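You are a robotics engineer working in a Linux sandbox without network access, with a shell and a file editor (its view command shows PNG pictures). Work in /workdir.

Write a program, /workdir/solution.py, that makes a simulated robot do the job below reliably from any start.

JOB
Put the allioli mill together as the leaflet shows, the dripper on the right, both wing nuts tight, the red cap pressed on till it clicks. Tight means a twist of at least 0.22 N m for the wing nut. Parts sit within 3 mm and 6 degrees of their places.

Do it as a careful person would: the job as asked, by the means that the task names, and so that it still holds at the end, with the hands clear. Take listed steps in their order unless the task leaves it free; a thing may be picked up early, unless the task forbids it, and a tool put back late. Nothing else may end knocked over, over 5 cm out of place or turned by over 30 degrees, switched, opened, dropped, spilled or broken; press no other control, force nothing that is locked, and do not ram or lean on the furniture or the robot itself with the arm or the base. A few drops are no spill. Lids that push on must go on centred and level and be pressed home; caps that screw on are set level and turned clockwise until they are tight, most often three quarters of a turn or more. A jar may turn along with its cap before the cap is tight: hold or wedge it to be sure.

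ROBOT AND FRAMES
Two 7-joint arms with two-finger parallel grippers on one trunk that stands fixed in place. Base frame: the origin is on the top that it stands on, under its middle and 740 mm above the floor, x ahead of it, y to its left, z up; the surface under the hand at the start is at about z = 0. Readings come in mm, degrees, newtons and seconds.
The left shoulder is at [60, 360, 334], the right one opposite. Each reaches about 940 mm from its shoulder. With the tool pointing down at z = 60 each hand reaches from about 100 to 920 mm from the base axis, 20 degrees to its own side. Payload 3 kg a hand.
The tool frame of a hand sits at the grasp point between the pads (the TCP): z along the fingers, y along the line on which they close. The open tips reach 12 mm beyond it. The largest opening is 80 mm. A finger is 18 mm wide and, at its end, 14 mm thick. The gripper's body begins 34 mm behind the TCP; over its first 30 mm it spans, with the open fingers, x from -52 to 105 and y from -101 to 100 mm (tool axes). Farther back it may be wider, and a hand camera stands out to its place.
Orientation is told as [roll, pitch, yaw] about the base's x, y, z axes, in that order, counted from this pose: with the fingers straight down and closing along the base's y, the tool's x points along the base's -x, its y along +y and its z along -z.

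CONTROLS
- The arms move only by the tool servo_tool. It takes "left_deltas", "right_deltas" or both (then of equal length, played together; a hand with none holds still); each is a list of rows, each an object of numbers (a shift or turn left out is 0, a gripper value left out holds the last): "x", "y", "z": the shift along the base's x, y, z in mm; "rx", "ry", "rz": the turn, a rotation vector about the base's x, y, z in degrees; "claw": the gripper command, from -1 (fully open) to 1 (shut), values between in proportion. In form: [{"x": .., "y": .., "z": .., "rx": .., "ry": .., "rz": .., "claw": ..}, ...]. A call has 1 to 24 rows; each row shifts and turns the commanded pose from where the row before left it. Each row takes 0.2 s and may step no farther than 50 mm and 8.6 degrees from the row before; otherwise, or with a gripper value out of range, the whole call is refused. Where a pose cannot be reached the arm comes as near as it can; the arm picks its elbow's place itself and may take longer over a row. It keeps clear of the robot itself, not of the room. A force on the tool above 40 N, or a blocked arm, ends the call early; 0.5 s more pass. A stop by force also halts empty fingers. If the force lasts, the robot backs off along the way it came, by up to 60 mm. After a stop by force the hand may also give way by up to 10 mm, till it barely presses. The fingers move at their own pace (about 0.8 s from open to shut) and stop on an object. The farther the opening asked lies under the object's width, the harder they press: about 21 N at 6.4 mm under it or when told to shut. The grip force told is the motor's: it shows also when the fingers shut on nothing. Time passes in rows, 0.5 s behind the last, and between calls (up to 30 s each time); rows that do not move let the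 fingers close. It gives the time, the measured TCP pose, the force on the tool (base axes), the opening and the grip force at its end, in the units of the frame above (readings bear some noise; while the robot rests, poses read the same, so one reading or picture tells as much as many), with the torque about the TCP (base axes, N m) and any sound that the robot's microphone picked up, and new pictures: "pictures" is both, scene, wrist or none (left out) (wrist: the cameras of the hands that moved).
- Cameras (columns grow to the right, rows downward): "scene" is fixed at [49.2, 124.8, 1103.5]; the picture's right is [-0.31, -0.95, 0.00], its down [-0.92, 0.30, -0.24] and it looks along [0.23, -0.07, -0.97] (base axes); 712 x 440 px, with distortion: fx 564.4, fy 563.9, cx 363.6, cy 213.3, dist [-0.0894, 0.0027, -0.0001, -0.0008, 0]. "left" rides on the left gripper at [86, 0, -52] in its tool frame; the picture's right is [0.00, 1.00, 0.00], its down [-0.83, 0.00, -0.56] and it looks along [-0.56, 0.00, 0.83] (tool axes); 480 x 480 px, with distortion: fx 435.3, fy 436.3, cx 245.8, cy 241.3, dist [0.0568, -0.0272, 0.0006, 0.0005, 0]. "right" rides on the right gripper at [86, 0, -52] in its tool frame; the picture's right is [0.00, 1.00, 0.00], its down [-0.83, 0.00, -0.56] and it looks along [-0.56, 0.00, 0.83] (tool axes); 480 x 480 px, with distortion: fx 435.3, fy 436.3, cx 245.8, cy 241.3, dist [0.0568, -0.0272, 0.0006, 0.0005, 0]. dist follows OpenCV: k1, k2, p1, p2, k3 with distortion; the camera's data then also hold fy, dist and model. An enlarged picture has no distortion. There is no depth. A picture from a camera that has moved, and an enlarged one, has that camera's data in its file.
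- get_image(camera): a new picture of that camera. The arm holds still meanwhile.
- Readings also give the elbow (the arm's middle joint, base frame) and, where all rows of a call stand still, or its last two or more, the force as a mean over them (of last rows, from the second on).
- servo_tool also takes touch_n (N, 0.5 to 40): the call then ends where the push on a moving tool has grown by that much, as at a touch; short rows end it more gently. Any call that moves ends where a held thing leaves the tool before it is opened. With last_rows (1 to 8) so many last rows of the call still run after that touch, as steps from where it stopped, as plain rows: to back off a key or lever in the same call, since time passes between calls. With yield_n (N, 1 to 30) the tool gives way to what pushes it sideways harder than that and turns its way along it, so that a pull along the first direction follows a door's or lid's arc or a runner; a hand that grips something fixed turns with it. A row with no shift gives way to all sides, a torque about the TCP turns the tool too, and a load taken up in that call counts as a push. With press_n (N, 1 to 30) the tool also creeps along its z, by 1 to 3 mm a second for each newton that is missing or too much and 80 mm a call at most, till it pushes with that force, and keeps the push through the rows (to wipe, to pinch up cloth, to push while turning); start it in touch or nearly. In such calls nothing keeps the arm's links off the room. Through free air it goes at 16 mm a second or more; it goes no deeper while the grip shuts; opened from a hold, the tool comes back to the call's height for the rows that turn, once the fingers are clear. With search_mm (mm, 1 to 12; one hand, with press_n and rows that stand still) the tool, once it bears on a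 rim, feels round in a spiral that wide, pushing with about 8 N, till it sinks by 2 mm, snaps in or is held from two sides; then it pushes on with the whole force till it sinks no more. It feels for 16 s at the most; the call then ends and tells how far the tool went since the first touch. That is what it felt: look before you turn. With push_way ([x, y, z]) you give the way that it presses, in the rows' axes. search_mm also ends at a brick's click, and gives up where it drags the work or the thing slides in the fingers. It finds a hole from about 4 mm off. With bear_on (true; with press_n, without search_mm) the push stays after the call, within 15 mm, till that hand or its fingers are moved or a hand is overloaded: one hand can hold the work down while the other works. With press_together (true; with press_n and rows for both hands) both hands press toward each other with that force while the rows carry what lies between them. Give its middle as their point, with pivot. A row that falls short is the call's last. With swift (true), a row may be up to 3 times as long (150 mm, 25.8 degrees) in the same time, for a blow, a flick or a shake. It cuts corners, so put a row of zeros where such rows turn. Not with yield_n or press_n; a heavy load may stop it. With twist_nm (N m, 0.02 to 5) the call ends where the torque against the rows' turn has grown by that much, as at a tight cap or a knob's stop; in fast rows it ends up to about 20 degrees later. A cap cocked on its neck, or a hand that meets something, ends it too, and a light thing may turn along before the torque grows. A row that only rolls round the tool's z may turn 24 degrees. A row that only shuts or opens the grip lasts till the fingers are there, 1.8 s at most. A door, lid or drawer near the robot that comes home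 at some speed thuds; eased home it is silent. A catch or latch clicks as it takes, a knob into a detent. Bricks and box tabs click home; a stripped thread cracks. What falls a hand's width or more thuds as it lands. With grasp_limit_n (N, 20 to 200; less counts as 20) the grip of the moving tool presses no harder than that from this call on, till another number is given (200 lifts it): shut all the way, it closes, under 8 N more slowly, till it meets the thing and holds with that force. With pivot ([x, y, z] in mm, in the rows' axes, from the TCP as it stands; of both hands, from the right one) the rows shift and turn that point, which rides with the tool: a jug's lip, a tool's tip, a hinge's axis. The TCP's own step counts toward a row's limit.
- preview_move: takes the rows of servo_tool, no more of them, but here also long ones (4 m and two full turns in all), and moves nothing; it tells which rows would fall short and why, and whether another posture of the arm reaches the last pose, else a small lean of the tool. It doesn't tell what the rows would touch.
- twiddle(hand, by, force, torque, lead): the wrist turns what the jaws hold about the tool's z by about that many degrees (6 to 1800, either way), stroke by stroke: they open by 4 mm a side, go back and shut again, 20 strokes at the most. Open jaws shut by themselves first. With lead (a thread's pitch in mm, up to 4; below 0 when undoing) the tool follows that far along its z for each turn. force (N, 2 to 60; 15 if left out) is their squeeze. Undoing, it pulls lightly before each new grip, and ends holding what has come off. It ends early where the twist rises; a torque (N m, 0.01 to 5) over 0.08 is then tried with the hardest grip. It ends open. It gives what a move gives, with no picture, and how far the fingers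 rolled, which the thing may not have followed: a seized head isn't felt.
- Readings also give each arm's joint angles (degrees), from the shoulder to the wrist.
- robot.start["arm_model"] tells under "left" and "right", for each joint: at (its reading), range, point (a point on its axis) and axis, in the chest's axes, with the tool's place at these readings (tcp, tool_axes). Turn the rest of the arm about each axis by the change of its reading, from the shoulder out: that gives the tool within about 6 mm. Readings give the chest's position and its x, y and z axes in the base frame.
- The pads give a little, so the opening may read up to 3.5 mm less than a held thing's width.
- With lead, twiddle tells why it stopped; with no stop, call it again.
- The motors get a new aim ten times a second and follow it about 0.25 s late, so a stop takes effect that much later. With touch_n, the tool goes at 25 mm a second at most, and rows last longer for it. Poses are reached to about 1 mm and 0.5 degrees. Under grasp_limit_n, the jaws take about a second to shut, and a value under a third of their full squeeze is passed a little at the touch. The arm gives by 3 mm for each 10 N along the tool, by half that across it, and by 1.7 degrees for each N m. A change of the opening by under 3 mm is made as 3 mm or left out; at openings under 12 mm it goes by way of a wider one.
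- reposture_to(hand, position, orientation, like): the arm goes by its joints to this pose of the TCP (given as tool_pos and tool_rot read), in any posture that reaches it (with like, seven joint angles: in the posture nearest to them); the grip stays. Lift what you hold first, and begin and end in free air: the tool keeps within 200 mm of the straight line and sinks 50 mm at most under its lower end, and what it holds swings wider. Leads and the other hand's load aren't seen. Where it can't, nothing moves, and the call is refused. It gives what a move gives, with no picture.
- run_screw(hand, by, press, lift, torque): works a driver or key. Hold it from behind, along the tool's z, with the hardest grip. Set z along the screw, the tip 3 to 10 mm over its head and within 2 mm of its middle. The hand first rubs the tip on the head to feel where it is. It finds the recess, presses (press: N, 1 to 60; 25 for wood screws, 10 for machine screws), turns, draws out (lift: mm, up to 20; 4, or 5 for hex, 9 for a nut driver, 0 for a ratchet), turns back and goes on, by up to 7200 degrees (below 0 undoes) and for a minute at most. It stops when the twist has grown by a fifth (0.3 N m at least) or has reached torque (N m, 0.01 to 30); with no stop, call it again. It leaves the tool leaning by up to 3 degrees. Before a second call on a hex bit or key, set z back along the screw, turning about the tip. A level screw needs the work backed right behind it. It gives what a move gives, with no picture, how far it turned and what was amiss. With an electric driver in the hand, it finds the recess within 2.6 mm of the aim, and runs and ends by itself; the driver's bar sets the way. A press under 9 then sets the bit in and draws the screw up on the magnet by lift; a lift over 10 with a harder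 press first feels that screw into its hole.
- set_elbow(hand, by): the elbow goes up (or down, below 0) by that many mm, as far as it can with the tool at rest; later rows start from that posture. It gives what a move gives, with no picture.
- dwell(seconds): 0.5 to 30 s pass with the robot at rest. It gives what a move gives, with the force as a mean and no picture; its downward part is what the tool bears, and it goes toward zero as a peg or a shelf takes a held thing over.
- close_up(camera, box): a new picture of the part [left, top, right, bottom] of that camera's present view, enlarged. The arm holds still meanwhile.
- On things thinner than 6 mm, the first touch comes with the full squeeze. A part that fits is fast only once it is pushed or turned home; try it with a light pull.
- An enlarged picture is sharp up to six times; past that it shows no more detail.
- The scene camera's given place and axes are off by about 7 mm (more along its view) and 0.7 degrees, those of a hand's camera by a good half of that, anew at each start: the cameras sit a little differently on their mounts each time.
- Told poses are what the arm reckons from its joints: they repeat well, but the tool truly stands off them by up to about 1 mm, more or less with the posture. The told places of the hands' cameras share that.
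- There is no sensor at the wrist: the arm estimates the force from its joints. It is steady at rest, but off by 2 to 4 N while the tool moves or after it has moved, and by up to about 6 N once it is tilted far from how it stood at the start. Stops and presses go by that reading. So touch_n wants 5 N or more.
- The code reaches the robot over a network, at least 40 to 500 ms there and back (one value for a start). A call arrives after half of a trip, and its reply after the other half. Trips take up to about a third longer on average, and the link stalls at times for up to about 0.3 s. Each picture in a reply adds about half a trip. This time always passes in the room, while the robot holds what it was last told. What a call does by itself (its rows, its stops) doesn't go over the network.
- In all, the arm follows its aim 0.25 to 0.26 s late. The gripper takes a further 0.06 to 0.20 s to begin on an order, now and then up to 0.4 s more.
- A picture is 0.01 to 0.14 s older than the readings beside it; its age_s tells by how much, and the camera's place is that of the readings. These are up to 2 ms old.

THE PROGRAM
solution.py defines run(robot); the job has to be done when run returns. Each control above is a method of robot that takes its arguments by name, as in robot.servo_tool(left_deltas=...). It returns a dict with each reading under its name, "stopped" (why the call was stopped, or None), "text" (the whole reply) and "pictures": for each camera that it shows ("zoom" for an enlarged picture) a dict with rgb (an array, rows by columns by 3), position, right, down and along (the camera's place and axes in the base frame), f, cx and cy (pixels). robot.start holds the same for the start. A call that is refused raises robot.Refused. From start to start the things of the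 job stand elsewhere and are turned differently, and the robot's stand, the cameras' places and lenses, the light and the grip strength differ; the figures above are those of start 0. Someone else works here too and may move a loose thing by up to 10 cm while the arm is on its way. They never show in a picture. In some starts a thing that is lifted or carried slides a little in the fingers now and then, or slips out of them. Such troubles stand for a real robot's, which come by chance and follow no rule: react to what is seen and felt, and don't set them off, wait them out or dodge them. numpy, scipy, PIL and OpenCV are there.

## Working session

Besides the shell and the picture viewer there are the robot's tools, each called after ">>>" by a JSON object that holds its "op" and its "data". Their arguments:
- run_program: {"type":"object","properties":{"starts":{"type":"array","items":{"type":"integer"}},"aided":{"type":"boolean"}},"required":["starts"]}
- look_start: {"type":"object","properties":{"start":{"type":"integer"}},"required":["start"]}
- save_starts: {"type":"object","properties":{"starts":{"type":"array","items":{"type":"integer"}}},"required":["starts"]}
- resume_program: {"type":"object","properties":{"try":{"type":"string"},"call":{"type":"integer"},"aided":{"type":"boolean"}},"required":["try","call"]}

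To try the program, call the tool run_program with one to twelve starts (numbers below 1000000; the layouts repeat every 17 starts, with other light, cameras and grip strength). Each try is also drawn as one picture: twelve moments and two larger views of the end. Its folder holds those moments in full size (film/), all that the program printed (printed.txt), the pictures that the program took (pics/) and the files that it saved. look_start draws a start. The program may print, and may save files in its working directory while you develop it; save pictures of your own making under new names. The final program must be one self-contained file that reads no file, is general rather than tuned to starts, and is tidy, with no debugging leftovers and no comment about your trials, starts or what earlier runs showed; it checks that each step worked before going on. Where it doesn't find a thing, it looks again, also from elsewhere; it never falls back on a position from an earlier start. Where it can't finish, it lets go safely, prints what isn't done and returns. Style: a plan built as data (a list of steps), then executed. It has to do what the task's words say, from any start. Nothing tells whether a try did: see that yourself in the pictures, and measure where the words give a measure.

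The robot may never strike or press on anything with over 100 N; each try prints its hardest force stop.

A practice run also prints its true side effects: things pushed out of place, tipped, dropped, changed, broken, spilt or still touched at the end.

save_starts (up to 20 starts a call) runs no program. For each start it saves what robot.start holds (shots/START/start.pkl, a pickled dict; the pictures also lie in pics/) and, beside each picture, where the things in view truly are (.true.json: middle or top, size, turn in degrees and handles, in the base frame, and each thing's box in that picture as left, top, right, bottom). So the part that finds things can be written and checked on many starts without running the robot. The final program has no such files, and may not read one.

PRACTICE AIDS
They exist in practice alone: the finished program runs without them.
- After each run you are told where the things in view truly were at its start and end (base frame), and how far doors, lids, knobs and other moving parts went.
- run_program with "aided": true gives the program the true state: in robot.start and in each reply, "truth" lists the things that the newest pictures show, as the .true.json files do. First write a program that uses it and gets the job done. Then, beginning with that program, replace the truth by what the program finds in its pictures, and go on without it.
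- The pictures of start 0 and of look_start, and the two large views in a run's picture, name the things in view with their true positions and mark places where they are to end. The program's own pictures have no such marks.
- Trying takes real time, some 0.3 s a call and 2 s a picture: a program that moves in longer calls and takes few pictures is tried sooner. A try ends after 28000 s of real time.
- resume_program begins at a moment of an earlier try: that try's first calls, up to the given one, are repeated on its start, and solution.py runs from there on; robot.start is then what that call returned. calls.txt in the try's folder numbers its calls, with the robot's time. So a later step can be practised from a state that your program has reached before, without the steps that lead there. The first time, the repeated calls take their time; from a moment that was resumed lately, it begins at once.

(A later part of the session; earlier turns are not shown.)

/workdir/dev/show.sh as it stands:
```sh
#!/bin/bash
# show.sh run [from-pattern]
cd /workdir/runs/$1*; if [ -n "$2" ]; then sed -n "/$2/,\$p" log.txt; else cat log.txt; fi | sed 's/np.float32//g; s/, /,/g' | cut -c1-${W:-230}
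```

```bash
cd /workdir; W=170 dev/show.sh 027 | tail -n +12 | sed 's/ Mz [-0-9.]*//'
```

```text
[235   495]     servo r 1  [459.9,-336.9,152.6] [0.0,0.1,45.7] F [0.3,-1.6,2.8] op 16.9   
[236   496]     servo r 3  [459.6,-336.8,164.6] [0.0,0.2,45.8] F [1.6,0.1,-2.7] op 16.9   
[238   501]     servo r 20  [301.5,-0.1,271.5] [-0.2,-0.2,55.9] F [-0.2,-1.9,1.2] op 16.9 [18,-19,38,145,14,52,-11]  
[240   501]   fit f004 BEATER p [302.5,-0.2,133.8] yaw -179.9 tilt 0.2 d [-0.4,-0.4,-0.1] [0.0,0.1,-0.0] sup 0.94 n 440
[240   501]   fit f005 BRIDGE p [301.5,0.7,106.1] yaw -89.8 tilt 0.0 d [-0.8,0.0,0.0] [0.0,0.0,-0.0] sup 0.80 n 373
[241   503]     servo r 2  [301.1,1.8,260.6] [-0.2,-0.1,55.9] F [-0.5,-1.9,2.5] op 16.9   
[242   504]     servo r 1  [301.3,0.8,260.6] [-0.2,-0.1,55.9] F [-0.5,-1.3,2.0] op 16.9   
[243   509]     servo r 20 {'touch_n': 6.0} [301.3,0.8,183.1] [-0.2,-0.1,55.9] F [-1.1,-0.3,1.1] op 16.9 [15,-6,42,149,7,35,-5]  
[244   511]     servo r 6 {'touch_n': 6.0} [301.3,1.4,174.8] [-0.2,-0.1,55.9] F [0.4,-1.5,1.4] op 16.9  STOP stopped in row 6 (right hand): touch
[244   511] >>    short -0.0
[245   512]     servo r 1  [301.2,1.5,174.7] [-0.2,-0.1,55.9] F [0.4,-1.6,0.9] op 38.0   
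[246   513]     servo r 2  [301.2,0.7,190.1] [-0.2,-0.1,55.9] F [-0.4,-0.5,0.8] op 38.0   
[247   514]     servo r 2  [300.0,1.3,234.8] [0.2,0.0,56.1] F [-1.3,0.4,-1.1] op 38.0   
[247   514]   TRUE [([301.0,0.0],37.0,-90.0,0)]
[247   514] >> dripper
[249   518]     servo r 11  [381.2,-299.6,410.0] [0.2,34.0,0.2] F [-1.4,-1.1,0.8] op 38.0 [-5,-19,11,125,6,108,4]  
[250   518]   fit f006 DRIPPER p [475.1,-252.7,16.0] yaw 0.0 tilt 0.0 d [0.1,-0.0,0.0] [0.0,0.0,0.0] sup 0.98 n 178
[252   519]     servo r 1  [381.2,-299.4,409.9] [0.1,34.1,-0.1] F [-1.9,-1.7,0.7] op 56.0   
[253   522]     servo r 11  [474.4,-252.4,133.6] [0.0,0.1,59.8] F [-1.6,-1.1,0.3] op 56.0 [3,2,12,151,-1,27,-44]  
[253   522]  approach ('dripper','right','pinch',0,'yaw',60,'lean',0,'open',56,'room 25.0 strain 0.00') 1.2s
[254   522]   fit f007 DRIPPER p [475.6,-253.2,16.0] yaw 0.0 tilt 0.0 d [0.5,-0.6,0.0] [0.0,0.0,0.0] sup 0.99 n 178
[255   524]     servo r 5 {'touch_n': 8.0} [474.7,-253.0,113.6] [0.0,0.1,59.7] F [-2.2,-1.4,0.7] op 56.0   
[256   527]     servo r 9 {'touch_n': 8.0} [475.0,-252.9,72.7] [0.0,0.1,60.3] F [0.2,-1.3,0.1] op 56.0 [4,13,9,150,-7,17,-41]  
[257   527]   fit f008 DRIPPER p [475.5,-253.4,16.0] yaw 0.0 tilt 0.0 d [-0.1,-0.2,0.0] [0.0,0.0,0.0] sup 0.90 n 140
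[258   528]     servo r 1  [475.0,-253.0,72.8] [0.0,0.1,60.3] F [0.1,-1.5,0.1] op 56.0   
[259   529]     servo r 1  [475.1,-253.9,73.0] [0.0,0.1,59.8] F [-0.1,-1.4,-0.5] op 56.0   
[260   530]     servo r 1  [475.0,-253.6,72.9] [0.0,0.1,59.8] F [0.0,-1.7,-0.4] op 56.0   
[261   532]     servo r 1  [475.0,-253.6,72.9] [0.0,0.1,59.8] F [0.0,-1.6,-0.2] op 38.9   
[262   533]     servo r 3  [474.7,-253.9,85.0] [0.0,0.1,59.8] F [0.6,-1.2,-1.4] op 38.9   
[264   538]     servo r 20  [301.8,-35.1,191.0] [0.2,-0.3,89.9] F [0.9,-1.4,1.5] op 38.9 [22,-12,33,154,12,37,-45]  
[266   538]   fit f009 DRIPPER p [302.7,-34.9,134.2] yaw 30.0 tilt 0.4 d [-0.6,-1.1,0.1] [0.1,0.2,-0.1] sup 0.95 n 314
[266   538]   fit f010 BRIDGE p [301.6,1.0,106.1] yaw -89.8 tilt 0.0 d [-0.2,0.1,0.0] [0.0,0.0,-0.0] sup 0.86 n 211
[267   540]     servo r 2  [301.3,-35.0,179.5] [0.2,-0.3,89.9] F [0.2,-1.3,0.2] op 38.9   
[268   541]     servo r 1  [301.1,-35.0,179.5] [-0.3,-0.4,90.4] F [0.2,-1.1,0.1] op 38.9   
[269   542]     servo r 1  [301.1,-35.1,179.5] [-0.3,-0.4,90.4] F [0.3,-1.4,0.3] op 38.9   
[270   543]     servo r 1  [300.1,-35.3,179.6] [0.0,0.0,90.1] F [-0.6,-2.5,1.3] op 38.9   
[271   547]     servo r 14 {'touch_n': 6.0} [300.7,-35.1,155.7] [-0.1,-0.3,90.1] F [-0.1,-2.5,0.5] op 38.9 [21,-6,34,156,7,29,-42] STOP stopped in row 14 (right h
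[271   547] >>    short 0.8
[272   548]     servo r 1  [300.7,-35.0,156.1] [-0.2,0.1,90.1] F [0.0,-3.0,1.3] op 56.0   
[273   549]     servo r 2  [300.3,-35.1,170.7] [-0.2,0.2,90.1] F [-0.7,-1.2,-0.8] op 56.0   
[274   550]     servo r 2  [300.0,-34.9,216.2] [-0.2,0.1,90.1] F [-0.7,-0.4,-1.6] op 56.0   
[274   550]   TRUE [([301.0,-36.0],98.0,-71.0,0)]
[274   550] >> dripper lid
[276   554]     servo r 15  [380.8,-299.0,408.8] [0.0,34.1,-0.1] F [0.8,0.2,0.4] op 56.0 [-7,-19,13,125,7,108,4]  
[277   554]   fit f011 LID p [309.4,-288.3,0.0] yaw 0.0 tilt 0.0 d [0.3,-0.2,0.0] [0.0,0.0,0.0] sup 0.87 n 268
[279   556]     servo r 1  [380.7,-299.4,409.7] [0.0,34.1,0.0] F [0.8,-0.5,0.0] op 29.0   
[280   559]     servo r 10  [323.9,-261.5,78.3] [0.0,30.2,60.0] F [1.6,-3.5,-0.4] op 29.0 [4,4,23,159,-25,46,-11]  
[280   559]  approach ('dripper lid','right','pinch',0,'yaw',60,'lean',30,'open',29,'room 25.0 strain 0.00') 1.2s
[281   559]   fit f012 LID p [309.7,-288.0,0.0] yaw 0.0 tilt 0.0 d [0.2,0.2,0.0] [0.0,0.0,0.0] sup 0.93 n 223
[282   560]     servo r 4 {'touch_n': 8.0} [319.6,-270.3,60.8] [0.0,30.1,59.9] F [2.5,-2.2,1.3] op 29.0   
[283   563]     servo r 8 {'touch_n': 8.0} [309.8,-288.4,27.0] [0.0,30.1,59.9] F [1.9,-1.7,1.4] op 29.0   
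[284   563]   fit f013 LID p [309.8,-288.0,0.0] yaw 0.0 tilt 0.0 d [0.2,0.1,0.0] [0.0,0.0,0.0] sup 0.95 n 177
[285   564]     servo r 1  [309.9,-288.2,25.9] [0.0,30.1,59.9] F [1.6,-1.8,0.8] op 29.0   
[286   565]     servo r 1  [310.0,-288.1,26.1] [0.0,30.1,59.9] F [1.7,-1.7,0.6] op 11.9   
[287   567]     servo r 3  [310.0,-288.0,38.3] [0.0,30.1,59.9] F [2.4,0.3,1.0] op 11.9   
[289   570]     servo r 8  [381.3,-249.2,40.3] [0.2,30.1,90.0] F [2.3,-0.7,0.2] op 11.9   
[291   570]   fit f014 LID p [382.5,-249.7,13.7] yaw 30.0 tilt 0.4 d [-0.5,-1.3,-0.5] [-0.5,0.2,-0.0] sup 0.87 n 236
[292   573]     servo r 8 {'touch_n': 6.0} [380.9,-248.8,26.4] [0.4,29.6,89.9] F [1.3,-1.1,1.9] op 11.9  STOP stopped in row 8 (right hand): touch
[293   574]     servo r 1  [380.9,-248.8,26.3] [0.4,29.6,89.9] F [1.3,-1.1,1.1] op 28.8   
[294   575]     servo r 2  [380.8,-241.8,38.8] [0.3,29.6,90.0] F [0.9,-0.3,0.1] op 28.8   
[295   576]     servo r 2  [381.0,-219.1,78.7] [0.3,29.6,89.9] F [1.0,-1.4,-0.9] op 28.8   
[297   580]     servo r 14  [380.7,-299.4,409.5] [0.1,34.0,0.1] F [-0.1,-0.2,0.8] op 28.8 [-9,-20,14,125,7,108,3]  
[298   580]   fit f015 LID p [381.5,-249.1,0.0] yaw 30.0 tilt 0.0 d [0.4,-0.2,0.0] [0.0,0.0,0.0] sup 0.81 n 258
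[300   582]     servo r 1  [380.8,-299.4,409.4] [0.1,34.1,0.2] F [-0.2,-0.1,0.8] op 28.8   
[301   585]     servo r 15  [380.7,-248.6,84.1] [-0.1,0.2,90.3] F [-2.1,-1.6,0.3] op 28.8 [6,1,13,166,-2,12,-70]  
[301   585]  approach ('dripper lid','right','pinch',0,'yaw',90,'lean',0,'open',29,'room 19.5 strain 0.00') 1.4s
[302   585]   fit f016 LID p [382.3,-248.9,0.0] yaw 30.0 tilt 0.0 d [0.8,-0.3,0.0] [0.0,0.0,0.0] sup 0.90 n 246
[303   588]     servo r 5 {'touch_n': 8.0} [381.9,-248.4,63.1] [0.0,0.2,90.2] F [0.7,-0.3,-1.0] op 28.8   
[304   590]     servo r 8 {'touch_n': 8.0} [382.1,-248.5,23.4] [0.0,0.2,90.2] F [0.9,-2.4,1.4] op 28.8   
[305   590]   fit f017 LID p [382.3,-248.5,0.0] yaw 30.0 tilt 0.0 d [0.2,0.4,0.0] [0.0,0.0,0.0] sup 0.90 n 195
[306   592]     servo r 1  [382.1,-248.5,23.7] [0.0,0.2,89.7] F [1.1,-2.2,1.8] op 11.9   
[307   593]     servo r 3  [382.4,-248.8,35.3] [-0.1,0.2,89.7] F [0.4,-1.9,0.2] op 11.9   
[309   598]     servo r 18  [300.6,-34.7,197.9] [0.0,0.0,90.0] F [0.4,-1.6,1.7] op 11.9 [18,-14,37,154,14,38,-47]  
[311   598]   fit f018 LID p [302.5,-35.3,174.2] yaw 30.3 tilt 0.4 d [-0.7,-1.9,-0.0] [-0.4,0.2,-0.0] sup 0.83 n 310
[311   598]   fit f019 DRIPPER p [302.1,-35.1,98.1] yaw 30.2 tilt 0.0 d [0.3,-0.2,0.0] [0.0,0.0,0.0] sup 0.94 n 247
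[312   600]     servo r 2  [300.1,-34.9,186.7] [0.5,0.1,90.0] F [1.0,-0.9,0.7] op 11.9   
[313   602]     servo r 7 {'touch_n': 6.0} [300.6,-34.4,176.4] [0.5,0.1,90.0] F [-0.7,-0.7,5.3] op 11.9   
[313   602] >>    short -0.4
[314   605]     servo r 15 {'press_n': 15} [301.4,-33.9,176.2] [0.3,-0.1,90.0] F [-1.4,-0.5,14.6] op 11.9 [17,-10,38,154,12,34,-45]  
[315   607]     servo r 1  [301.5,-33.9,176.2] [0.2,-0.2,90.0] F [0.0,-0.2,0.3] op 28.8   
[316   608]     servo r 3  [299.9,-35.1,184.7] [0.2,-0.2,90.0] F [-1.6,-0.7,-0.9] op 28.8   
[317   610]     servo r 2  [300.4,-34.9,229.9] [0.7,-0.1,90.0] F [0.7,-1.1,0.9] op 28.8   
[317   610]   TRUE [([301.0,-35.0],153.0,-66.0,0)]
[317   610] >> crank
[319   614]     servo r 15  [381.0,-299.3,411.0] [0.1,34.2,-0.3] F [1.0,-1.5,0.8] op 28.8 [-13,-20,18,125,8,108,2]  
[320   614]   fit f020 CRANK p [359.1,-424.2,0.0] yaw -92.9 tilt 0.0 d [0.2,-0.2,0.0] [0.0,0.0,-0.4] sup 0.87 n 359
[322   615]     servo r 1  [381.0,-299.0,410.8] [0.1,34.2,-0.2] F [1.0,-1.6,0.6] op 37.8   
[323   619]     servo r 14  [359.5,-423.9,74.6] [-0.1,0.0,87.0] F [-1.3,-2.9,1.0] op 37.8 [-2,0,-10,172,0,8,-99]  
[323   619]  approach ('crank','right','pinch',0,'yaw',87,'lean',0,'open',38,'room 20.4 strain 1.59') 1.4s
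[324   619]   fit f021 CRANK p [358.7,-422.9,0.0] yaw -92.9 tilt 0.0 d [-1.2,-0.5,0.0] [0.0,0.0,0.0] sup 0.81 n 331
[325   621]     servo r 5 {'touch_n': 8.0} [359.3,-422.6,53.9] [-0.2,0.0,86.8] F [0.8,-1.2,0.0] op 37.8   
[326   623]     servo r 8 {'touch_n': 8.0} [359.4,-422.8,14.1] [0.3,0.1,87.0] F [-0.5,0.0,1.3] op 37.8   
[327   623]   fit f022 CRANK p [358.7,-422.4,0.0] yaw -92.7 tilt 0.0 d [-0.5,-0.0,0.0] [0.0,0.0,0.2] sup 0.85 n 187
[328   625]     servo r 1  [359.0,-422.0,14.1] [0.3,0.1,87.4] F [-0.2,0.2,1.0] op 37.8   
[329   626]     servo r 1  [359.0,-422.0,14.2] [0.3,0.1,87.4] F [-0.2,0.3,1.2] op 21.4   
[330   627]     servo r 3  [359.0,-421.7,26.1] [0.3,0.1,87.4] F [0.6,-2.3,0.6] op 21.4   
[332   633]     servo r 24  [301.1,1.5,229.4] [0.1,-0.1,0.3] F [-0.2,-2.3,-0.5] op 21.4 [-1,-20,58,146,23,46,39]  
[334   633]   fit f023 CRANK p [301.1,1.8,215.5] yaw -178.5 tilt 0.4 d [0.4,0.3,0.3] [0.2,-0.2,1.3] sup 0.69 n 310
[334   633]   fit f024 BEATER p [301.5,0.8,37.1] yaw -179.7 tilt 0.0 d [-0.0,-0.1,0.0] [0.0,0.0,0.2] sup 0.91 n 500
[335   635]     servo r 2  [301.2,0.3,218.0] [0.0,0.0,-0.7] F [0.5,-1.7,-0.3] op 21.4   
[336   638]     servo r 14 {'touch_n': 6.0} [301.5,0.9,205.0] [0.1,-0.1,-0.7] F [0.0,-1.3,-0.3] op 21.4 [-5,-16,63,148,22,41,41] STOP stopped in row 9 (right hand
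[336   638] >>    short 11.0
[337   639]     servo r 3  [301.4,0.2,229.4] [0.0,0.9,-1.1] F [1.3,-1.5,-0.3] op 21.4   
[339   639]   fit f025 CRANK p [300.4,0.6,215.8] yaw 179.6 tilt 0.9 d [-0.8,0.1,0.3] [-0.0,0.2,-0.5] sup 0.74 n 316
[339   639]   fit f026 BEATER p [301.7,0.6,37.1] yaw -179.6 tilt 0.0 d [-0.2,0.2,0.0] [0.0,0.0,0.1] sup 0.92 n 498
[340   641]     servo r 2  [302.7,0.1,218.0] [0.1,0.3,-0.6] F [0.6,-1.0,-0.1] op 21.4   
[341   644]     servo r 14 {'touch_n': 6.0} [303.1,-0.3,194.2] [0.1,0.3,-0.6] F [0.3,-1.9,1.7] op 21.4 [-7,-13,64,148,20,39,42] STOP stopped in row 14 (right han
[341   644] >>    short 0.5
[342   646]     servo r 1  [303.1,-0.3,194.2] [0.1,0.3,-0.6] F [0.5,-1.9,1.8] op 37.4   
[343   647]     servo r 2  [302.9,0.2,209.3] [0.1,0.3,-0.2] F [-0.3,0.2,-1.6] op 37.4   
[344   648]     servo r 2  [302.4,0.4,254.8] [0.2,0.3,-0.1] F [-2.1,-1.2,0.0] op 37.4   
[344   648]   TRUE [([326.0,0.0],174.0,180.0,7)]
[344   648] >> red cap
[346   651]     servo r 10  [381.2,-299.8,409.8] [0.3,33.9,0.0] F [0.7,-2.3,2.6] op 37.4 [-11,-20,16,125,7,108,3]  
[347   651]   fit f027 CAP p [292.6,-186.9,0.0] yaw 0.0 tilt 0.0 d [0.1,0.1,0.0] [0.0,0.0,0.0] sup 0.69 n 150
[349   653]     servo r 1  [381.2,-299.7,409.7] [0.2,33.9,0.0] F [0.6,-2.2,2.6] op 31.5   
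[350   656]     servo r 11  [327.1,-206.4,61.8] [0.1,41.9,-30.0] F [0.6,-2.1,0.9] op 31.5 [-6,14,22,152,32,50,18]  
[350   656]  approach ('red cap','right','pinch',0,'yaw',-30,'lean',42,'open',32,'room 18.6 strain 0.00') 1.2s
[351   656]   fit f028 CAP p [292.6,-187.0,0.0] yaw 0.0 tilt 0.0 d [-0.0,-0.0,0.0] [0.0,0.0,0.0] sup 0.94 n 139
[352   658]     servo r 4 {'touch_n': 8.0} [315.5,-199.9,47.3] [0.2,41.8,-29.9] F [-0.4,-2.1,2.0] op 31.5   
[353   660]     servo r 9 {'touch_n': 8.0} [292.3,-186.9,17.4] [0.2,41.8,-29.9] F [1.1,-1.1,0.6] op 31.5 [-6,23,26,154,35,39,17]  
[354   660]   fit f029 CAP p [293.1,-186.9,0.0] yaw 0.0 tilt 0.0 d [0.6,0.1,0.0] [0.0,0.0,0.0] sup 0.95 n 141
[355   661]     servo r 1  [293.5,-187.1,17.4] [-0.2,42.2,-30.2] F [1.6,-1.8,0.3] op 31.5   
[356   662]     servo r 1  [293.3,-187.1,17.4] [-0.3,42.2,-30.2] F [1.7,-1.9,0.4] op 31.5   
[357   664]     servo r 1  [293.4,-187.1,17.3] [-0.3,42.2,-30.2] F [1.6,-1.9,0.4] op 17.1   
[358   665]     servo r 3  [293.0,-186.8,29.4] [-0.3,42.2,-30.2] F [1.5,-0.3,0.5] op 17.1   
[360   667]     servo r 4  [341.1,-174.5,31.3] [-0.2,42.2,-30.2] F [-0.8,-0.8,0.5] op 17.1   
[362   667]   fit f030 CAP p [341.0,-173.4,13.5] yaw -0.1 tilt 0.1 d [-0.2,0.9,-0.5] [-0.0,0.0,-0.0] sup 0.93 n 214
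[363   670]     servo r 8 {'touch_n': 6.0} [341.3,-174.5,17.4] [-0.2,42.2,-30.2] F [-1.6,-2.9,4.6] op 17.1   
[364   671]     servo r 1  [341.2,-174.1,16.3] [-0.2,42.2,-30.2] F [-1.4,-2.2,1.2] op 32.0   
[365   673]     servo r 2  [350.1,-179.6,28.3] [-0.2,42.2,-30.2] F [-1.5,-1.3,1.4] op 32.0   
[366   674]     servo r 2  [376.5,-195.2,62.3] [-0.2,42.1,-30.1] F [-0.6,-0.4,0.3] op 32.0   
[368   677]     servo r 11  [380.3,-299.3,409.4] [-0.1,33.9,0.0] F [0.4,-1.5,0.0] op 32.0 [-9,-20,15,125,7,108,3]  
[369   677]   fit f031 CAP p [341.1,-173.5,0.0] yaw -0.1 tilt 0.0 d [0.0,0.6,0.0] [0.0,0.0,0.0] sup 0.73 n 151
[371   678]     servo r 1  [380.4,-299.2,409.4] [-0.2,34.0,0.0] F [0.5,-1.5,-0.1] op 32.0   
[372   682]     servo r 13  [341.2,-173.9,74.5] [0.1,0.2,75.1] F [-0.7,-1.6,-0.4] op 32.0 [7,4,24,166,-8,11,-36]  
[372   682]  approach ('red cap','right','pinch',0,'yaw',75,'lean',0,'open',32,'room 20.5 strain 0.00') 1.3s
[373   682]   fit f032 CAP p [341.8,-173.1,0.0] yaw -0.1 tilt 0.0 d [0.7,0.4,0.0] [0.0,0.0,0.0] sup 0.73 n 150
[374   684]     servo r 5 {'touch_n': 8.0} [342.0,-172.9,54.3] [0.1,0.1,75.1] F [-1.6,-2.4,-1.3] op 32.0   
[375   686]     servo r 9 {'touch_n': 8.0} [341.4,-173.2,14.2] [0.1,0.1,75.0] F [-2.0,-0.5,-0.4] op 32.0 [26,19,-1,162,-32,0,-18]  
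[376   686]   fit f033 CAP p [342.3,-173.0,0.0] yaw -0.1 tilt 0.0 d [0.5,0.0,0.0] [0.0,0.0,0.0] sup 0.81 n 143
[376   686] >>    (not seen between the fingers)
[377   688]     servo r 1  [341.2,-173.3,14.1] [-0.4,0.0,75.0] F [-2.1,-0.8,0.2] op 16.9   
[378   689]     servo r 3  [341.4,-173.2,26.1] [-0.4,-0.1,75.1] F [-0.8,-1.1,0.2] op 16.9   
[380   693]     servo r 15  [302.0,0.5,228.8] [-0.2,0.0,90.4] F [-0.2,-0.4,1.6] op 16.9 [14,-14,43,147,14,44,-44]  
[382   693]   fit f034 CAP p [303.3,1.0,214.7] yaw 15.2 tilt 0.0 d [0.1,-1.3,-0.0] [-0.2,-0.0,-0.1] sup 0.87 n 178
[382   693]   fit f035 BEATER p [301.8,0.4,37.1] yaw -179.6 tilt 0.0 d [-0.2,0.2,0.0] [0.0,0.0,0.0] sup 0.94 n 144
[383   695]     servo r 2  [301.4,-0.6,218.2] [-0.2,0.0,90.4] F [1.3,-0.3,2.5] op 16.9   
[384   696]     servo r 1  [300.5,-0.0,218.6] [-0.3,0.0,90.9] F [1.0,0.6,1.3] op 16.9   
[385   699]     servo r 9 {'touch_n': 6.0} [300.3,0.3,206.5] [-0.2,0.0,90.8] F [-0.8,0.1,2.3] op 16.9 [13,-11,44,148,12,40,-43] STOP stopped in row 8 (right hand)
[385   699] >>    short 3.2
[386   702]     servo r 15 {'press_n': 15} [300.8,0.6,205.3] [-0.4,-0.1,90.9] F [-1.5,-0.9,14.4] op 16.9 [13,-11,44,149,11,39,-43]  heard: snap
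[387   704]     servo r 1  [300.8,0.5,205.3] [-0.2,0.0,90.9] F [0.0,-0.1,1.4] op 31.9   
[388   706]     servo r 2  [299.8,0.2,215.4] [-0.3,0.0,90.9] F [-1.1,0.1,0.2] op 31.9   
[389   707]     servo r 2  [299.6,-0.4,260.3] [-0.2,-0.1,90.8] F [-0.2,-2.6,-2.6] op 31.9   
[389   707]   TRUE [([301.0,0.0],191.0,-56.0,0)]
[391   710]     servo r 15  [382.0,-299.6,409.3] [0.0,33.9,-0.3] F [0.4,0.0,0.4] op 31.9 [-16,-20,20,125,8,108,2]  
```

```bash
cd /workdir && ls && ls runs | tail -5 && wc -l src/* && cat src/10_geometry.py src/20_solids.py src/30_parts.py
```

```text
dev
pics
runs
shots
solution.py
src
start0
023_start3
024_start3
025_start3
026_start3
027_start3
   93 src/10_geometry.py
  133 src/20_solids.py
  164 src/30_parts.py
  275 src/40_vision.py
  135 src/50_arm.py
  187 src/60_room.py
  370 src/70_skills.py
   31 src/80_plan.py
 1388 total
import heapq
import re
from collections import namedtuple
from itertools import islice, product

import cv2
import numpy as np
from scipy.spatial.transform import Rotation

UP = np.array([0.0, 0.0, 1.0])
TOOL_DOWN = np.diag([-1.0, 1.0, -1.0])


# ---------------------------------------------------------------- geometry

def turn(vector_deg):
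    """Rotation matrix of a rotation vector in degrees."""
    return cv2.Rodrigues(np.radians(np.asarray(vector_deg, float)))[0]


def turn_vector(matrix):
    return Rotation.from_matrix(matrix).as_rotvec(degrees=True)


def wrap(angle, period=360.0):
    return (angle + period / 2) % period - period / 2


def unit(vectors):
    return vectors / np.maximum(np.linalg.norm(vectors, axis=-1, keepdims=True), 1e-9)


def heading(vector):
    return float(np.degrees(np.arctan2(vector[1], vector[0])))


def direction(angle):
    return np.array([np.cos(np.radians(angle)), np.sin(np.radians(angle)), 0.0])


def tool_axes(yaw, lean=0.0):
    """Tool pointing down, turned by yaw, its body leant ahead about the closing line."""
    return turn([0, 0, yaw]) @ turn([0, lean, 0]) @ TOOL_DOWN


class Pose:
    """A rigid place: a point p and axes R."""

    def __init__(self, p=(0, 0, 0), R=None):
        self.p = np.array(p, float)
        self.R = np.eye(3) if R is None else np.array(R, float)

    @staticmethod
    def upright(x, y, z, yaw=0.0):
        return Pose([x, y, z], turn([0, 0, yaw]))

    def __matmul__(self, other):
        return Pose(self.p + self.R @ other.p, self.R @ other.R)

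    def __call__(self, points):
        return np.asarray(points, float) @ self.R.T + self.p

    def local(self, points):
        return (np.asarray(points, float) - self.p) @ self.R

    def inverse(self):
        return Pose(-self.R.T @ self.p, self.R.T)

    def shifted(self, shift):
        return Pose(self.p + shift, self.R)

    def raised(self, height):
        return self.shifted(height * UP)

    def nudged(self, change):
        """Shifted and turned in its own axes by (x, y, z, rx, ry, rz)."""
        return self @ Pose(change[:3], turn(change[3:]))

    def towards(self, other, share):
        swing = turn(share * turn_vector(other.R @ self.R.T))
        return Pose(self.p + share * (other.p - self.p), swing @ self.R)

    def gap(self, other):
        """Distance in mm and angle in degrees to another pose."""
        return np.linalg.norm(other.p - self.p), np.linalg.norm(turn_vector(other.R @ self.R.T))

    @property
    def yaw(self):
        return heading(self.R[:, 0])

    @property
    def tilt(self):
        return float(np.degrees(np.arccos(np.clip(self.R[2, 2], -1, 1))))


# ------------------------------------------------------------------ solids

SKIN = 0.25


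class Outline:
    """A flat polygon, drawn finely, that tells which points lie well inside it."""
    SCALE = 10

    def __init__(self, corners):
        corners = np.asarray(corners, float)
        self.origin = corners.min(0) - 1
        size = ((corners.max(0) + 1 - self.origin) * self.SCALE).astype(int)
        mask = np.zeros((size[1] + 1, size[0] + 1), np.uint8)
        cv2.fillPoly(mask, [np.round((corners - self.origin) * self.SCALE).astype(np.int32)], 1)
        self.mask = cv2.erode(mask, np.ones((7, 7), np.uint8)).astype(bool)

    def holds(self, u, v):
        col = np.clip((u - self.origin[0]) * self.SCALE, 0, self.mask.shape[1] - 1).astype(int)
        row = np.clip((v - self.origin[1]) * self.SCALE, 0, self.mask.shape[0] - 1).astype(int)
        return self.mask[row, col]


def along_line(start, end, count):
    share = (np.arange(count)[:, None] + 0.5) / count
    return start + share * (end - start), np.tile(unit(end - start), (count, 1))


def along_circle(centre, radius, count):
    angle = np.arange(count) * 2 * np.pi / count
    out = np.stack([np.cos(angle), np.sin(angle), 0 * angle], 1)
    return centre + radius * out, np.cross(UP, out)


class Lathe:
    """A solid turned about an upright axis. Its profile lists (radius, height, marks):
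    'c' marks a circle that shows as an edge, 'o' one that shows only where it is the outline,
    and 's' a side, up to the next point, whose outline shows."""

    def __init__(self, profile, at=(0, 0), pitch=2.0):
        self.profile = np.array([point[:2] for point in profile], float)
        self.marks = [point[2] for point in profile]
        self.centre = np.array([at[0], at[1], 0.0])
        self.pitch = pitch
        self.outline = Outline([(r if r > 0 else -1, z) for r, z in self.profile])

    def holds(self, points):
        radius = np.hypot(points[..., 0] - self.centre[0], points[..., 1] - self.centre[1])
        return self.outline.holds(radius, points[..., 2])

    def edges(self, eye):
        eye = eye - self.centre
        sides = np.roll(self.profile, -1, 0) - self.profile
        for index, ((r, z), (dr, dz), marks) in enumerate(zip(self.profile, sides, self.marks)):
            if 'c' in marks or 'o' in marks:
                points, tangents = along_circle(z * UP, r, 4 * max(5, round(1.5 * r / self.pitch)))
                outward = points[:, :2] @ eye[:2] / r - r
                facing = [outward * side[1] > (eye[2] - z) * side[0] for side in (sides[index - 1], sides[index])]
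                shown = (facing[0] != facing[1]) | ('c' in marks)
                yield self.centre + points[shown], tangents[shown]
            if 's' in marks:
                cosine = (r + (eye[2] - z) * dr / dz) / max(np.hypot(*eye[:2]), 1e-6)
                for side in (-1, 1) if abs(cosine) < 0.98 else ():
                    out = direction(heading(eye) + side * np.degrees(np.arccos(cosine)))
                    start = self.centre + r * out + z * UP
                    yield along_line(start, start + dr * out + dz * UP, max(2, round(abs(dz) / self.pitch)))


class Slab:
    """A polygon in two axes, drawn out from low to high along the third, with round holes (u, v, radius)."""

    def __init__(self, corners, low, high, axes=(0, 1, 2), holes=(), pitch=2.0):
        self.corners, self.low, self.high = np.array(corners, float), low, high
        self.axes, self.holes, self.pitch = axes, holes, pitch
        self.outline = Outline(corners)

    def holds(self, points):
        u, v, w = (points[..., axis] for axis in self.axes)
        inside = self.outline.holds(u, v) & (w > self.low + SKIN) & (w < self.high - SKIN)
        for hole_u, hole_v, radius in self.holes:
            inside &= np.hypot(u - hole_u, v - hole_v) > radius + SKIN
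        return inside

    def point(self, corner, w):
        point = np.zeros(3)
        point[list(self.axes)] = corner[0], corner[1], w
        return point

    def edges(self, eye):
        for first, second in zip(self.corners, np.roll(self.corners, -1, 0)):
            for ends in (((first, self.low), (second, self.low)), ((first, self.high), (second, self.high)),
                         ((first, self.low), (first, self.high))):
                start, end = self.point(*ends[0]), self.point(*ends[1])
                yield along_line(start, end, max(2, round(np.linalg.norm(end - start) / self.pitch)))
        for u, v, radius in self.holes:
            yield along_circle(self.point((u, v), self.high), radius, 4 * max(6, round(radius)))


def block(xs, ys, zs, **options):
    return Slab([(xs[0], ys[0]), (xs[1], ys[0]), (xs[1], ys[1]), (xs[0], ys[1])], *zs, **options)


class Shape:
    """Solids fixed together, with their foot at z = 0."""

    def __init__(self, *solids):
        self.solids = solids
        points = self.edges(np.array([1e4, 0.0, 0.0]))[0]
        self.low, self.high = points.min(0) - 1, points.max(0) + 1

    def edges(self, eye):
        pieces = [piece for solid in self.solids for piece in solid.edges(eye)]
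        return np.vstack([piece[0] for piece in pieces]), np.vstack([piece[1] for piece in pieces])

    def holds(self, points):
        return np.any([solid.holds(points) for solid in self.solids], axis=0)

    def hides(self, points, eye):
        """Which of the points this shape hides from the eye (all in its own axes)."""
        rays = unit(eye - points)
        rays = np.where(np.abs(rays) < 1e-6, 1e-6, rays)
        walls = np.stack([(self.low - points) / rays, (self.high - points) / rays])
        enter = np.maximum(walls.min(0).max(1), 0.0)
        leave = np.minimum(walls.max(0).min(1), np.linalg.norm(eye - points, axis=1))
        crossing = np.flatnonzero(leave > enter)
        hidden = np.zeros(len(points), bool)
        if len(crossing):
            count = int(np.clip((leave - enter)[crossing].max() / 0.8, 8, 120))
            steps = enter[crossing, None] + (leave - enter)[crossing, None] * np.linspace(0, 1, count) ** 1.5
            hidden[crossing] = self.holds(points[crossing, None] + steps[..., None] * rays[crossing, None]).any(1)
        return hidden


# ------------------------------------------------------- the mill's parts

def dots(xs, ys, z):
    return np.array([(x, y, z) for x in xs for y in ys], float)


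def hoop(radii, z, at=(0, 0)):
    return np.vstack([along_circle(np.array([at[0], at[1], z]), r, max(6, round(r)))[0] for r in radii])


def border(half_x, half_y, z):
    xs, ys = np.linspace(-half_x, half_x, 15), np.linspace(-half_y, half_y, 7)
    return np.vstack([dots(xs, (-half_y, half_y), z), dots((-half_x, half_x), ys, z)])


Drum = namedtuple('Drum', 'x y radius bottom top')
Crate = namedtuple('Crate', 'middle half slope', defaults=(0.0,))
Pinch = namedtuple('Pinch', 'height floor width margin yaws at rim slant rake fits',
                   defaults=(None, 0.0, 0.0, 0.0, 0.0, True))
Pinch.__doc__ = """A way to hold a thing. height: of the grasp point; floor: the lowest that a fingertip may come;
margin: room for each open finger; yaws: of the hand against the thing (None: any); at: along the thing's x;
rim, slant: the radius and the outward slope of a wall that is pinched;
rake: how far a finger may shove it to the hand's middle; fits: whether the thing can be fitted that way, or only be moved."""
Kind = namedtuple('Kind', 'name shape tints bulk period pinches rest sunk guesses', defaults=((), 0.0, -1.0, (0,)))
Kind.__doc__ = """What a sort of thing looks like and how it is held.
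tints: (colour, points, weight) seen from above; a weight below zero means 'not this colour'.
bulk: rough solids to keep clear of.  period: the turn after which it looks the same (0: round).
pinches: the ways to hold it, the best first.
rest: the height of its foot before use.  sunk: hidden up to there.  guesses: turns that colours don't tell apart."""

POST_X, POST_TOP, STUD_TOP, BRIDGE_TOP = 85.0, 106.0, 132.0, 120.0
DRIPPER_X = 36.0

BASE = Kind(
    'base',
    Shape(block((-110, 110), (-65, 65), (0, 16), pitch=6),
          Lathe([(37.5, 16, ''), (42, 16, ''), (42, 25, 'c'), (37.5, 25, 'c')], pitch=3),
          *[Lathe([(0, 16, ''), (12.5, 16, ''), (8, 22, 's'), (8, POST_TOP, 'c'), (3, POST_TOP, 's'),
                   (3, STUD_TOP - 2, ''), (2, STUD_TOP, 'c'), (0, STUD_TOP, '')], at=(x, 0), pitch=2.5)
            for x in (-POST_X, POST_X)],
          *[Lathe([(0, 16, ''), (4.2, 16, ''), (4.2, 19.3, 'c'), (0, 19.3, '')], at=(x, y))
            for x in (-97, 97) for y in (-52, 52)]),
    [('brown', dots(np.linspace(-104, 104, 17), (-59, -46, 46, 59), 16), 1), ('yellow', hoop([39], 25), 1),
     ('brown', border(118, 73, 16), -0.7)],
    [Crate((0, 0, 8), (110, 65, 8)), Drum(0, 0, 42, 0, 25)]
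    + [Drum(x, 0, r, 0, top) for x in (-POST_X, POST_X) for r, top in ((8.5, POST_TOP), (3, STUD_TOP))],
    180, sunk=1)

LEAFLET = Kind(
    'leaflet',
    Shape(Slab([(-96.4, 5.4), (55.4, 264), (56.4, 264), (-95.4, 5.4)], -210, 210, axes=(1, 2, 0), pitch=8)),
    [('pale', dots(np.linspace(-203, 203, 30), [-92], 13), 1),
     ('pale', dots(np.linspace(-203, 203, 30), [-76], 40), 0.4),
     ('blue', dots(np.linspace(-203, 203, 30), [-108], 5), 1),
     ('blue', dots((-222, 222), (-92, -80, -68), 13), 0.5)],
    [Crate((0, -14, 131), (212, 153, 9), 60.0), Crate((0, 60, 110), (212, 38, 110))],
    360)

HOLDER = Kind(
    'holder',
    Shape(block((-75, 75), (-35, 35), (0, 11.5), pitch=4),
          Lathe([(18, 11, ''), (25, 11, 's'), (25, 98, 'c'), (18, 98, '')], at=(40, 0)),
          Lathe([(7, 11, ''), (14, 11, 's'), (14, 38, ''), (7, 38, '')], at=(-45, 0))),
    [('brown', dots(np.linspace(-70, 70, 15), (-30, 30), 12), 1), ('brown', hoop([23.5], 98, (40, 0)), 0.5),
     ('brown', border(83, 43, 12), -0.8)],
    [Crate((0, 0, 6), (75, 35, 6)), Drum(40, 0, 25, 0, 98), Drum(-45, 0, 14, 0, 38)],
    360, sunk=1, guesses=(0, 180))

MORTAR = Kind(
    'mortar',
    Shape(Lathe([(0, 0, ''), (35.4, 0, 'cs'), (35.4, 8.5, 's'), (46, 30, 'os'), (51, 49, 'os'), (51.7, 57, 'os'),
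                 (51.1, 62, 'c'), (45.9, 62, 'c'), (44, 48, ''), (38, 30, ''), (26, 13.8, 'c'), (0, 13.8, '')])),
    [('yellow', hoop([40, 48], 62), 1), ('yellow', hoop([58], 62), -0.7)],
    [Drum(0, 0, 36, 0, 12), Drum(0, 0, 46, 12, 30), Drum(0, 0, 52, 30, 62)],
    0, [Pinch(height=53, floor=38, width=6.5, margin=10, rim=47.5, slant=9)])

RING = Kind(
    'splash ring',
    Shape(Lathe([(40.4, 0, 'c'), (44, 0, ''), (44.5, 7, ''), (51.1, 7, 'os'), (51.1, 9.7, 'c'), (45.6, 9.7, 's'),
                 (45.6, 26, 'c'), (41.5, 26, 'c')])),
    [('pale', hoop([43.6], 26), 1), ('blue', hoop([8, 18], 0), 0.7), ('pale', hoop([59], 10), -0.5)],
    [Drum(0, 0, 51, 0, 10), Drum(0, 0, 46, 0, 26)],
    0, [Pinch(height=19, floor=11.5, width=4.2, margin=10, rim=43.6)])

BRIDGE = Kind(
    'bridge',
    Shape(block((-100, 100), (-26, 26), (0, 14), pitch=3,
                holes=[(0, 0, 17.9), (DRIPPER_X, 0, 7.3), (-POST_X, 0, 3.8), (POST_X, 0, 3.8)])),
    [('wood', np.vstack([dots(np.linspace(-95, 95, 20), (-22, 22), 14), dots((-70, -36, 60), [0], 14)]), 1),
     ('wood', hoop([6], 14), -0.4), ('wood', border(106, 32, 14), -0.7)],
    [Crate((0, 0, 7), (100, 26, 7))],
    360, [Pinch(height=7, floor=3, width=52, margin=9, yaws=(0,), at=at) for at in (-12, -28, 20, -44, 44, -60, -76)],
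    rest=14, guesses=(0, 180))

WING = [(7.3, 2.6), (18.7, 11.3), (18.7, 21.8), (12, 21.8), (7.3, 12.1)]
NUT = Kind(
    'wing nut',
    Shape(Lathe([(3.25, 0, ''), (8.5, 0, 'cs'), (8.5, 12, 'c'), (3.25, 12, 'c')], pitch=1),
          *[Slab([(side * x, z) for x, z in WING], -1.6, 1.6, axes=(0, 2, 1), pitch=1.5) for side in (-1, 1)]),
    [('yellow', hoop([6], 12), 1), ('blue', dots((-15, -12, 12, 15), [0], 17), -0.6),
     ('blue', np.vstack([hoop([27], 8), dots((-10, 0, 10), (-16, 16), 8)]), 1)],
    [Drum(0, 0, 8.5, 0, 12), Crate((0, 0, 13), (19, 2, 9))],
    180, [Pinch(height=7, floor=2, width=17, margin=7, yaws=(0, -15, 15, 180, 165, 195), rake=24),
          Pinch(height=7, floor=2, width=17, margin=8, yaws=(-30, 30, 150, 210), rake=23),
          Pinch(height=14, floor=2, width=37.4, margin=7, yaws=(90, -90))], guesses=(0, 60, 120))

BEATER = Kind(
    'beater',
    Shape(Lathe([(0, 0, ''), (4, 0, ''), (4, 71, ''), (17.5, 71, ''), (17.5, 83, ''), (21.5, 83, 'cs'), (21.5, 88, 'c'),
                 (8.95, 88, 'cs'), (8.95, 143, 'c'), (2.8, 143, ''), (2.8, 153, 's'), (2.8, 162, ''), (2, 164, 'c'),
                 (0, 164, '')], pitch=1.5),
          block((-4, 4), (-4, 4), (143, 152), pitch=1)),
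    [('pale', hoop([14, 19], 88), 1), ('wood', dots((-4, 4), (-4, 4), 115), 0.6), ('pale', hoop([26], 84), -0.7)],
    [Drum(0, 0, 15.5, 0, 71), Drum(0, 0, 21.5, 71, 88), Drum(0, 0, 9, 88, 143), Drum(0, 0, 5.7, 143, 152),
     Drum(0, 0, 3, 152, 164)],
    90, [Pinch(height=138, floor=120, width=18, margin=10)], rest=15, sunk=82, guesses=(0, 30, 60))

DRIPPER = Kind(
    'dripper',
    Shape(Lathe([(0, 0, ''), (1.9, 0, 'cs'), (6.7, 11, 's'), (6.7, 22, ''), (10.4, 22, 'cs'), (10.4, 25, 's'),
                 (20, 40, 's'), (20, 62, 'c'), (16.9, 62, 'c'), (16.9, 41, ''), (5, 28, ''), (0, 28, '')],
                pitch=1.5)),
    [('yellow', hoop([13, 18.5], 62), 1), ('yellow', hoop([26], 62), -0.8)],
    [Drum(0, 0, 7, 0, 22), Drum(0, 0, 20, 22, 62)],
    0, [Pinch(height=57, floor=43, width=40, margin=8)], rest=16, sunk=24)

LID = Kind(
    'dripper lid',
    Shape(Lathe([(0, 0, ''), (14.7, 0, 'cs'), (16.2, 2, 's'), (16.2, 7, ''), (20, 7, 'cs'), (20, 10, 'c'),
                 (6.5, 10, 'cs'), (6.5, 21.5, 'c'), (5, 23, 'c'), (0, 23, '')], pitch=1.2)),
    [('green', hoop([9, 16], 10), 1), ('green', hoop([26], 10), -0.7)],
    [Drum(0, 0, 20, 0, 10), Drum(0, 0, 6.5, 0, 23)],
    0, [Pinch(height=17, floor=11.5, width=13, margin=8, rake=24)])

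KNOB_X = -49.3
CRANK = Kind(
    'crank',
    Shape(block((-11, 11), (-11, 11), (0, 10), pitch=1.5), block((-4.5, 4.5), (-4.5, 4.5), (9.9, 10), pitch=1),
          block((-57, -11), (-7, 7), (0, 5), pitch=2),
          Lathe([(0, 5, ''), (6, 5, 's'), (9.5, 12, 's'), (9.5, 37, 'c'), (7, 40, 'c'), (0, 40, '')],
                at=(KNOB_X, 0), pitch=1.5)),
    [('green', np.vstack([dots((-8, 8), (-8, 0, 8), 8), dots((-30, -22, -15), (-3, 3), 8)]), 1),
     ('wood', hoop([5], 37, (KNOB_X, 0)), 0.8), ('green', dots((-25, -5, 17), (-17, 17), 8), -0.5)],
    [Crate((0, 0, 5), (11, 11, 5)), Crate((-30, 0, 3), (27, 7, 3)), Drum(KNOB_X, 0, 9.5, 0, 40)],
    360, [Pinch(height=6, floor=2, width=22, margin=8, yaws=(180,)),
          Pinch(height=28, floor=14, width=19, margin=8, at=KNOB_X, fits=False)])

CAP = Kind(
    'red cap',
    Shape(Lathe([(3.5, 0, 'c'), (9, 0, 'cs'), (9, 14, 'cs'), (6, 17, 'c'), (0, 17, ''), (0, 12, ''), (3.5, 12, '')],
                pitch=1)),
    [('red', hoop([2, 6], 15), 1), ('red', hoop([18], 10), -0.4), ('blue', hoop([20], 8), 0.4)],
    [Drum(0, 0, 9, 0, 17)],
    0, [Pinch(height=9, floor=2, width=18, margin=7, rake=24)])

BRIDGE_REST = Kind('bridge rest', None, [], [Crate((0, 0, 7), (66, 30, 7))], 180)
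MAST = Kind('camera mast', None, [], [Drum(25, 0, 65, 0, 80), Drum(0, 0, 35, 0, 1000)], 0)
ARM_FOOT = Kind('arm foot', None, [], [Drum(-30, 0, 112, 0, 60), Drum(0, 0, 85, 0, 400)], 0)

# One finger, in the tool's axes, with its pad at y = 0; a little oversize, to mask it in pictures.
FINGER = Shape(Slab([(-1.2, 12.8), (15, 12.8), (15, -9), (28, -27), (28, -40), (9, -40), (9, -14), (-1.2, -11.5)],
                    -11, 11, axes=(1, 2, 0)))
```

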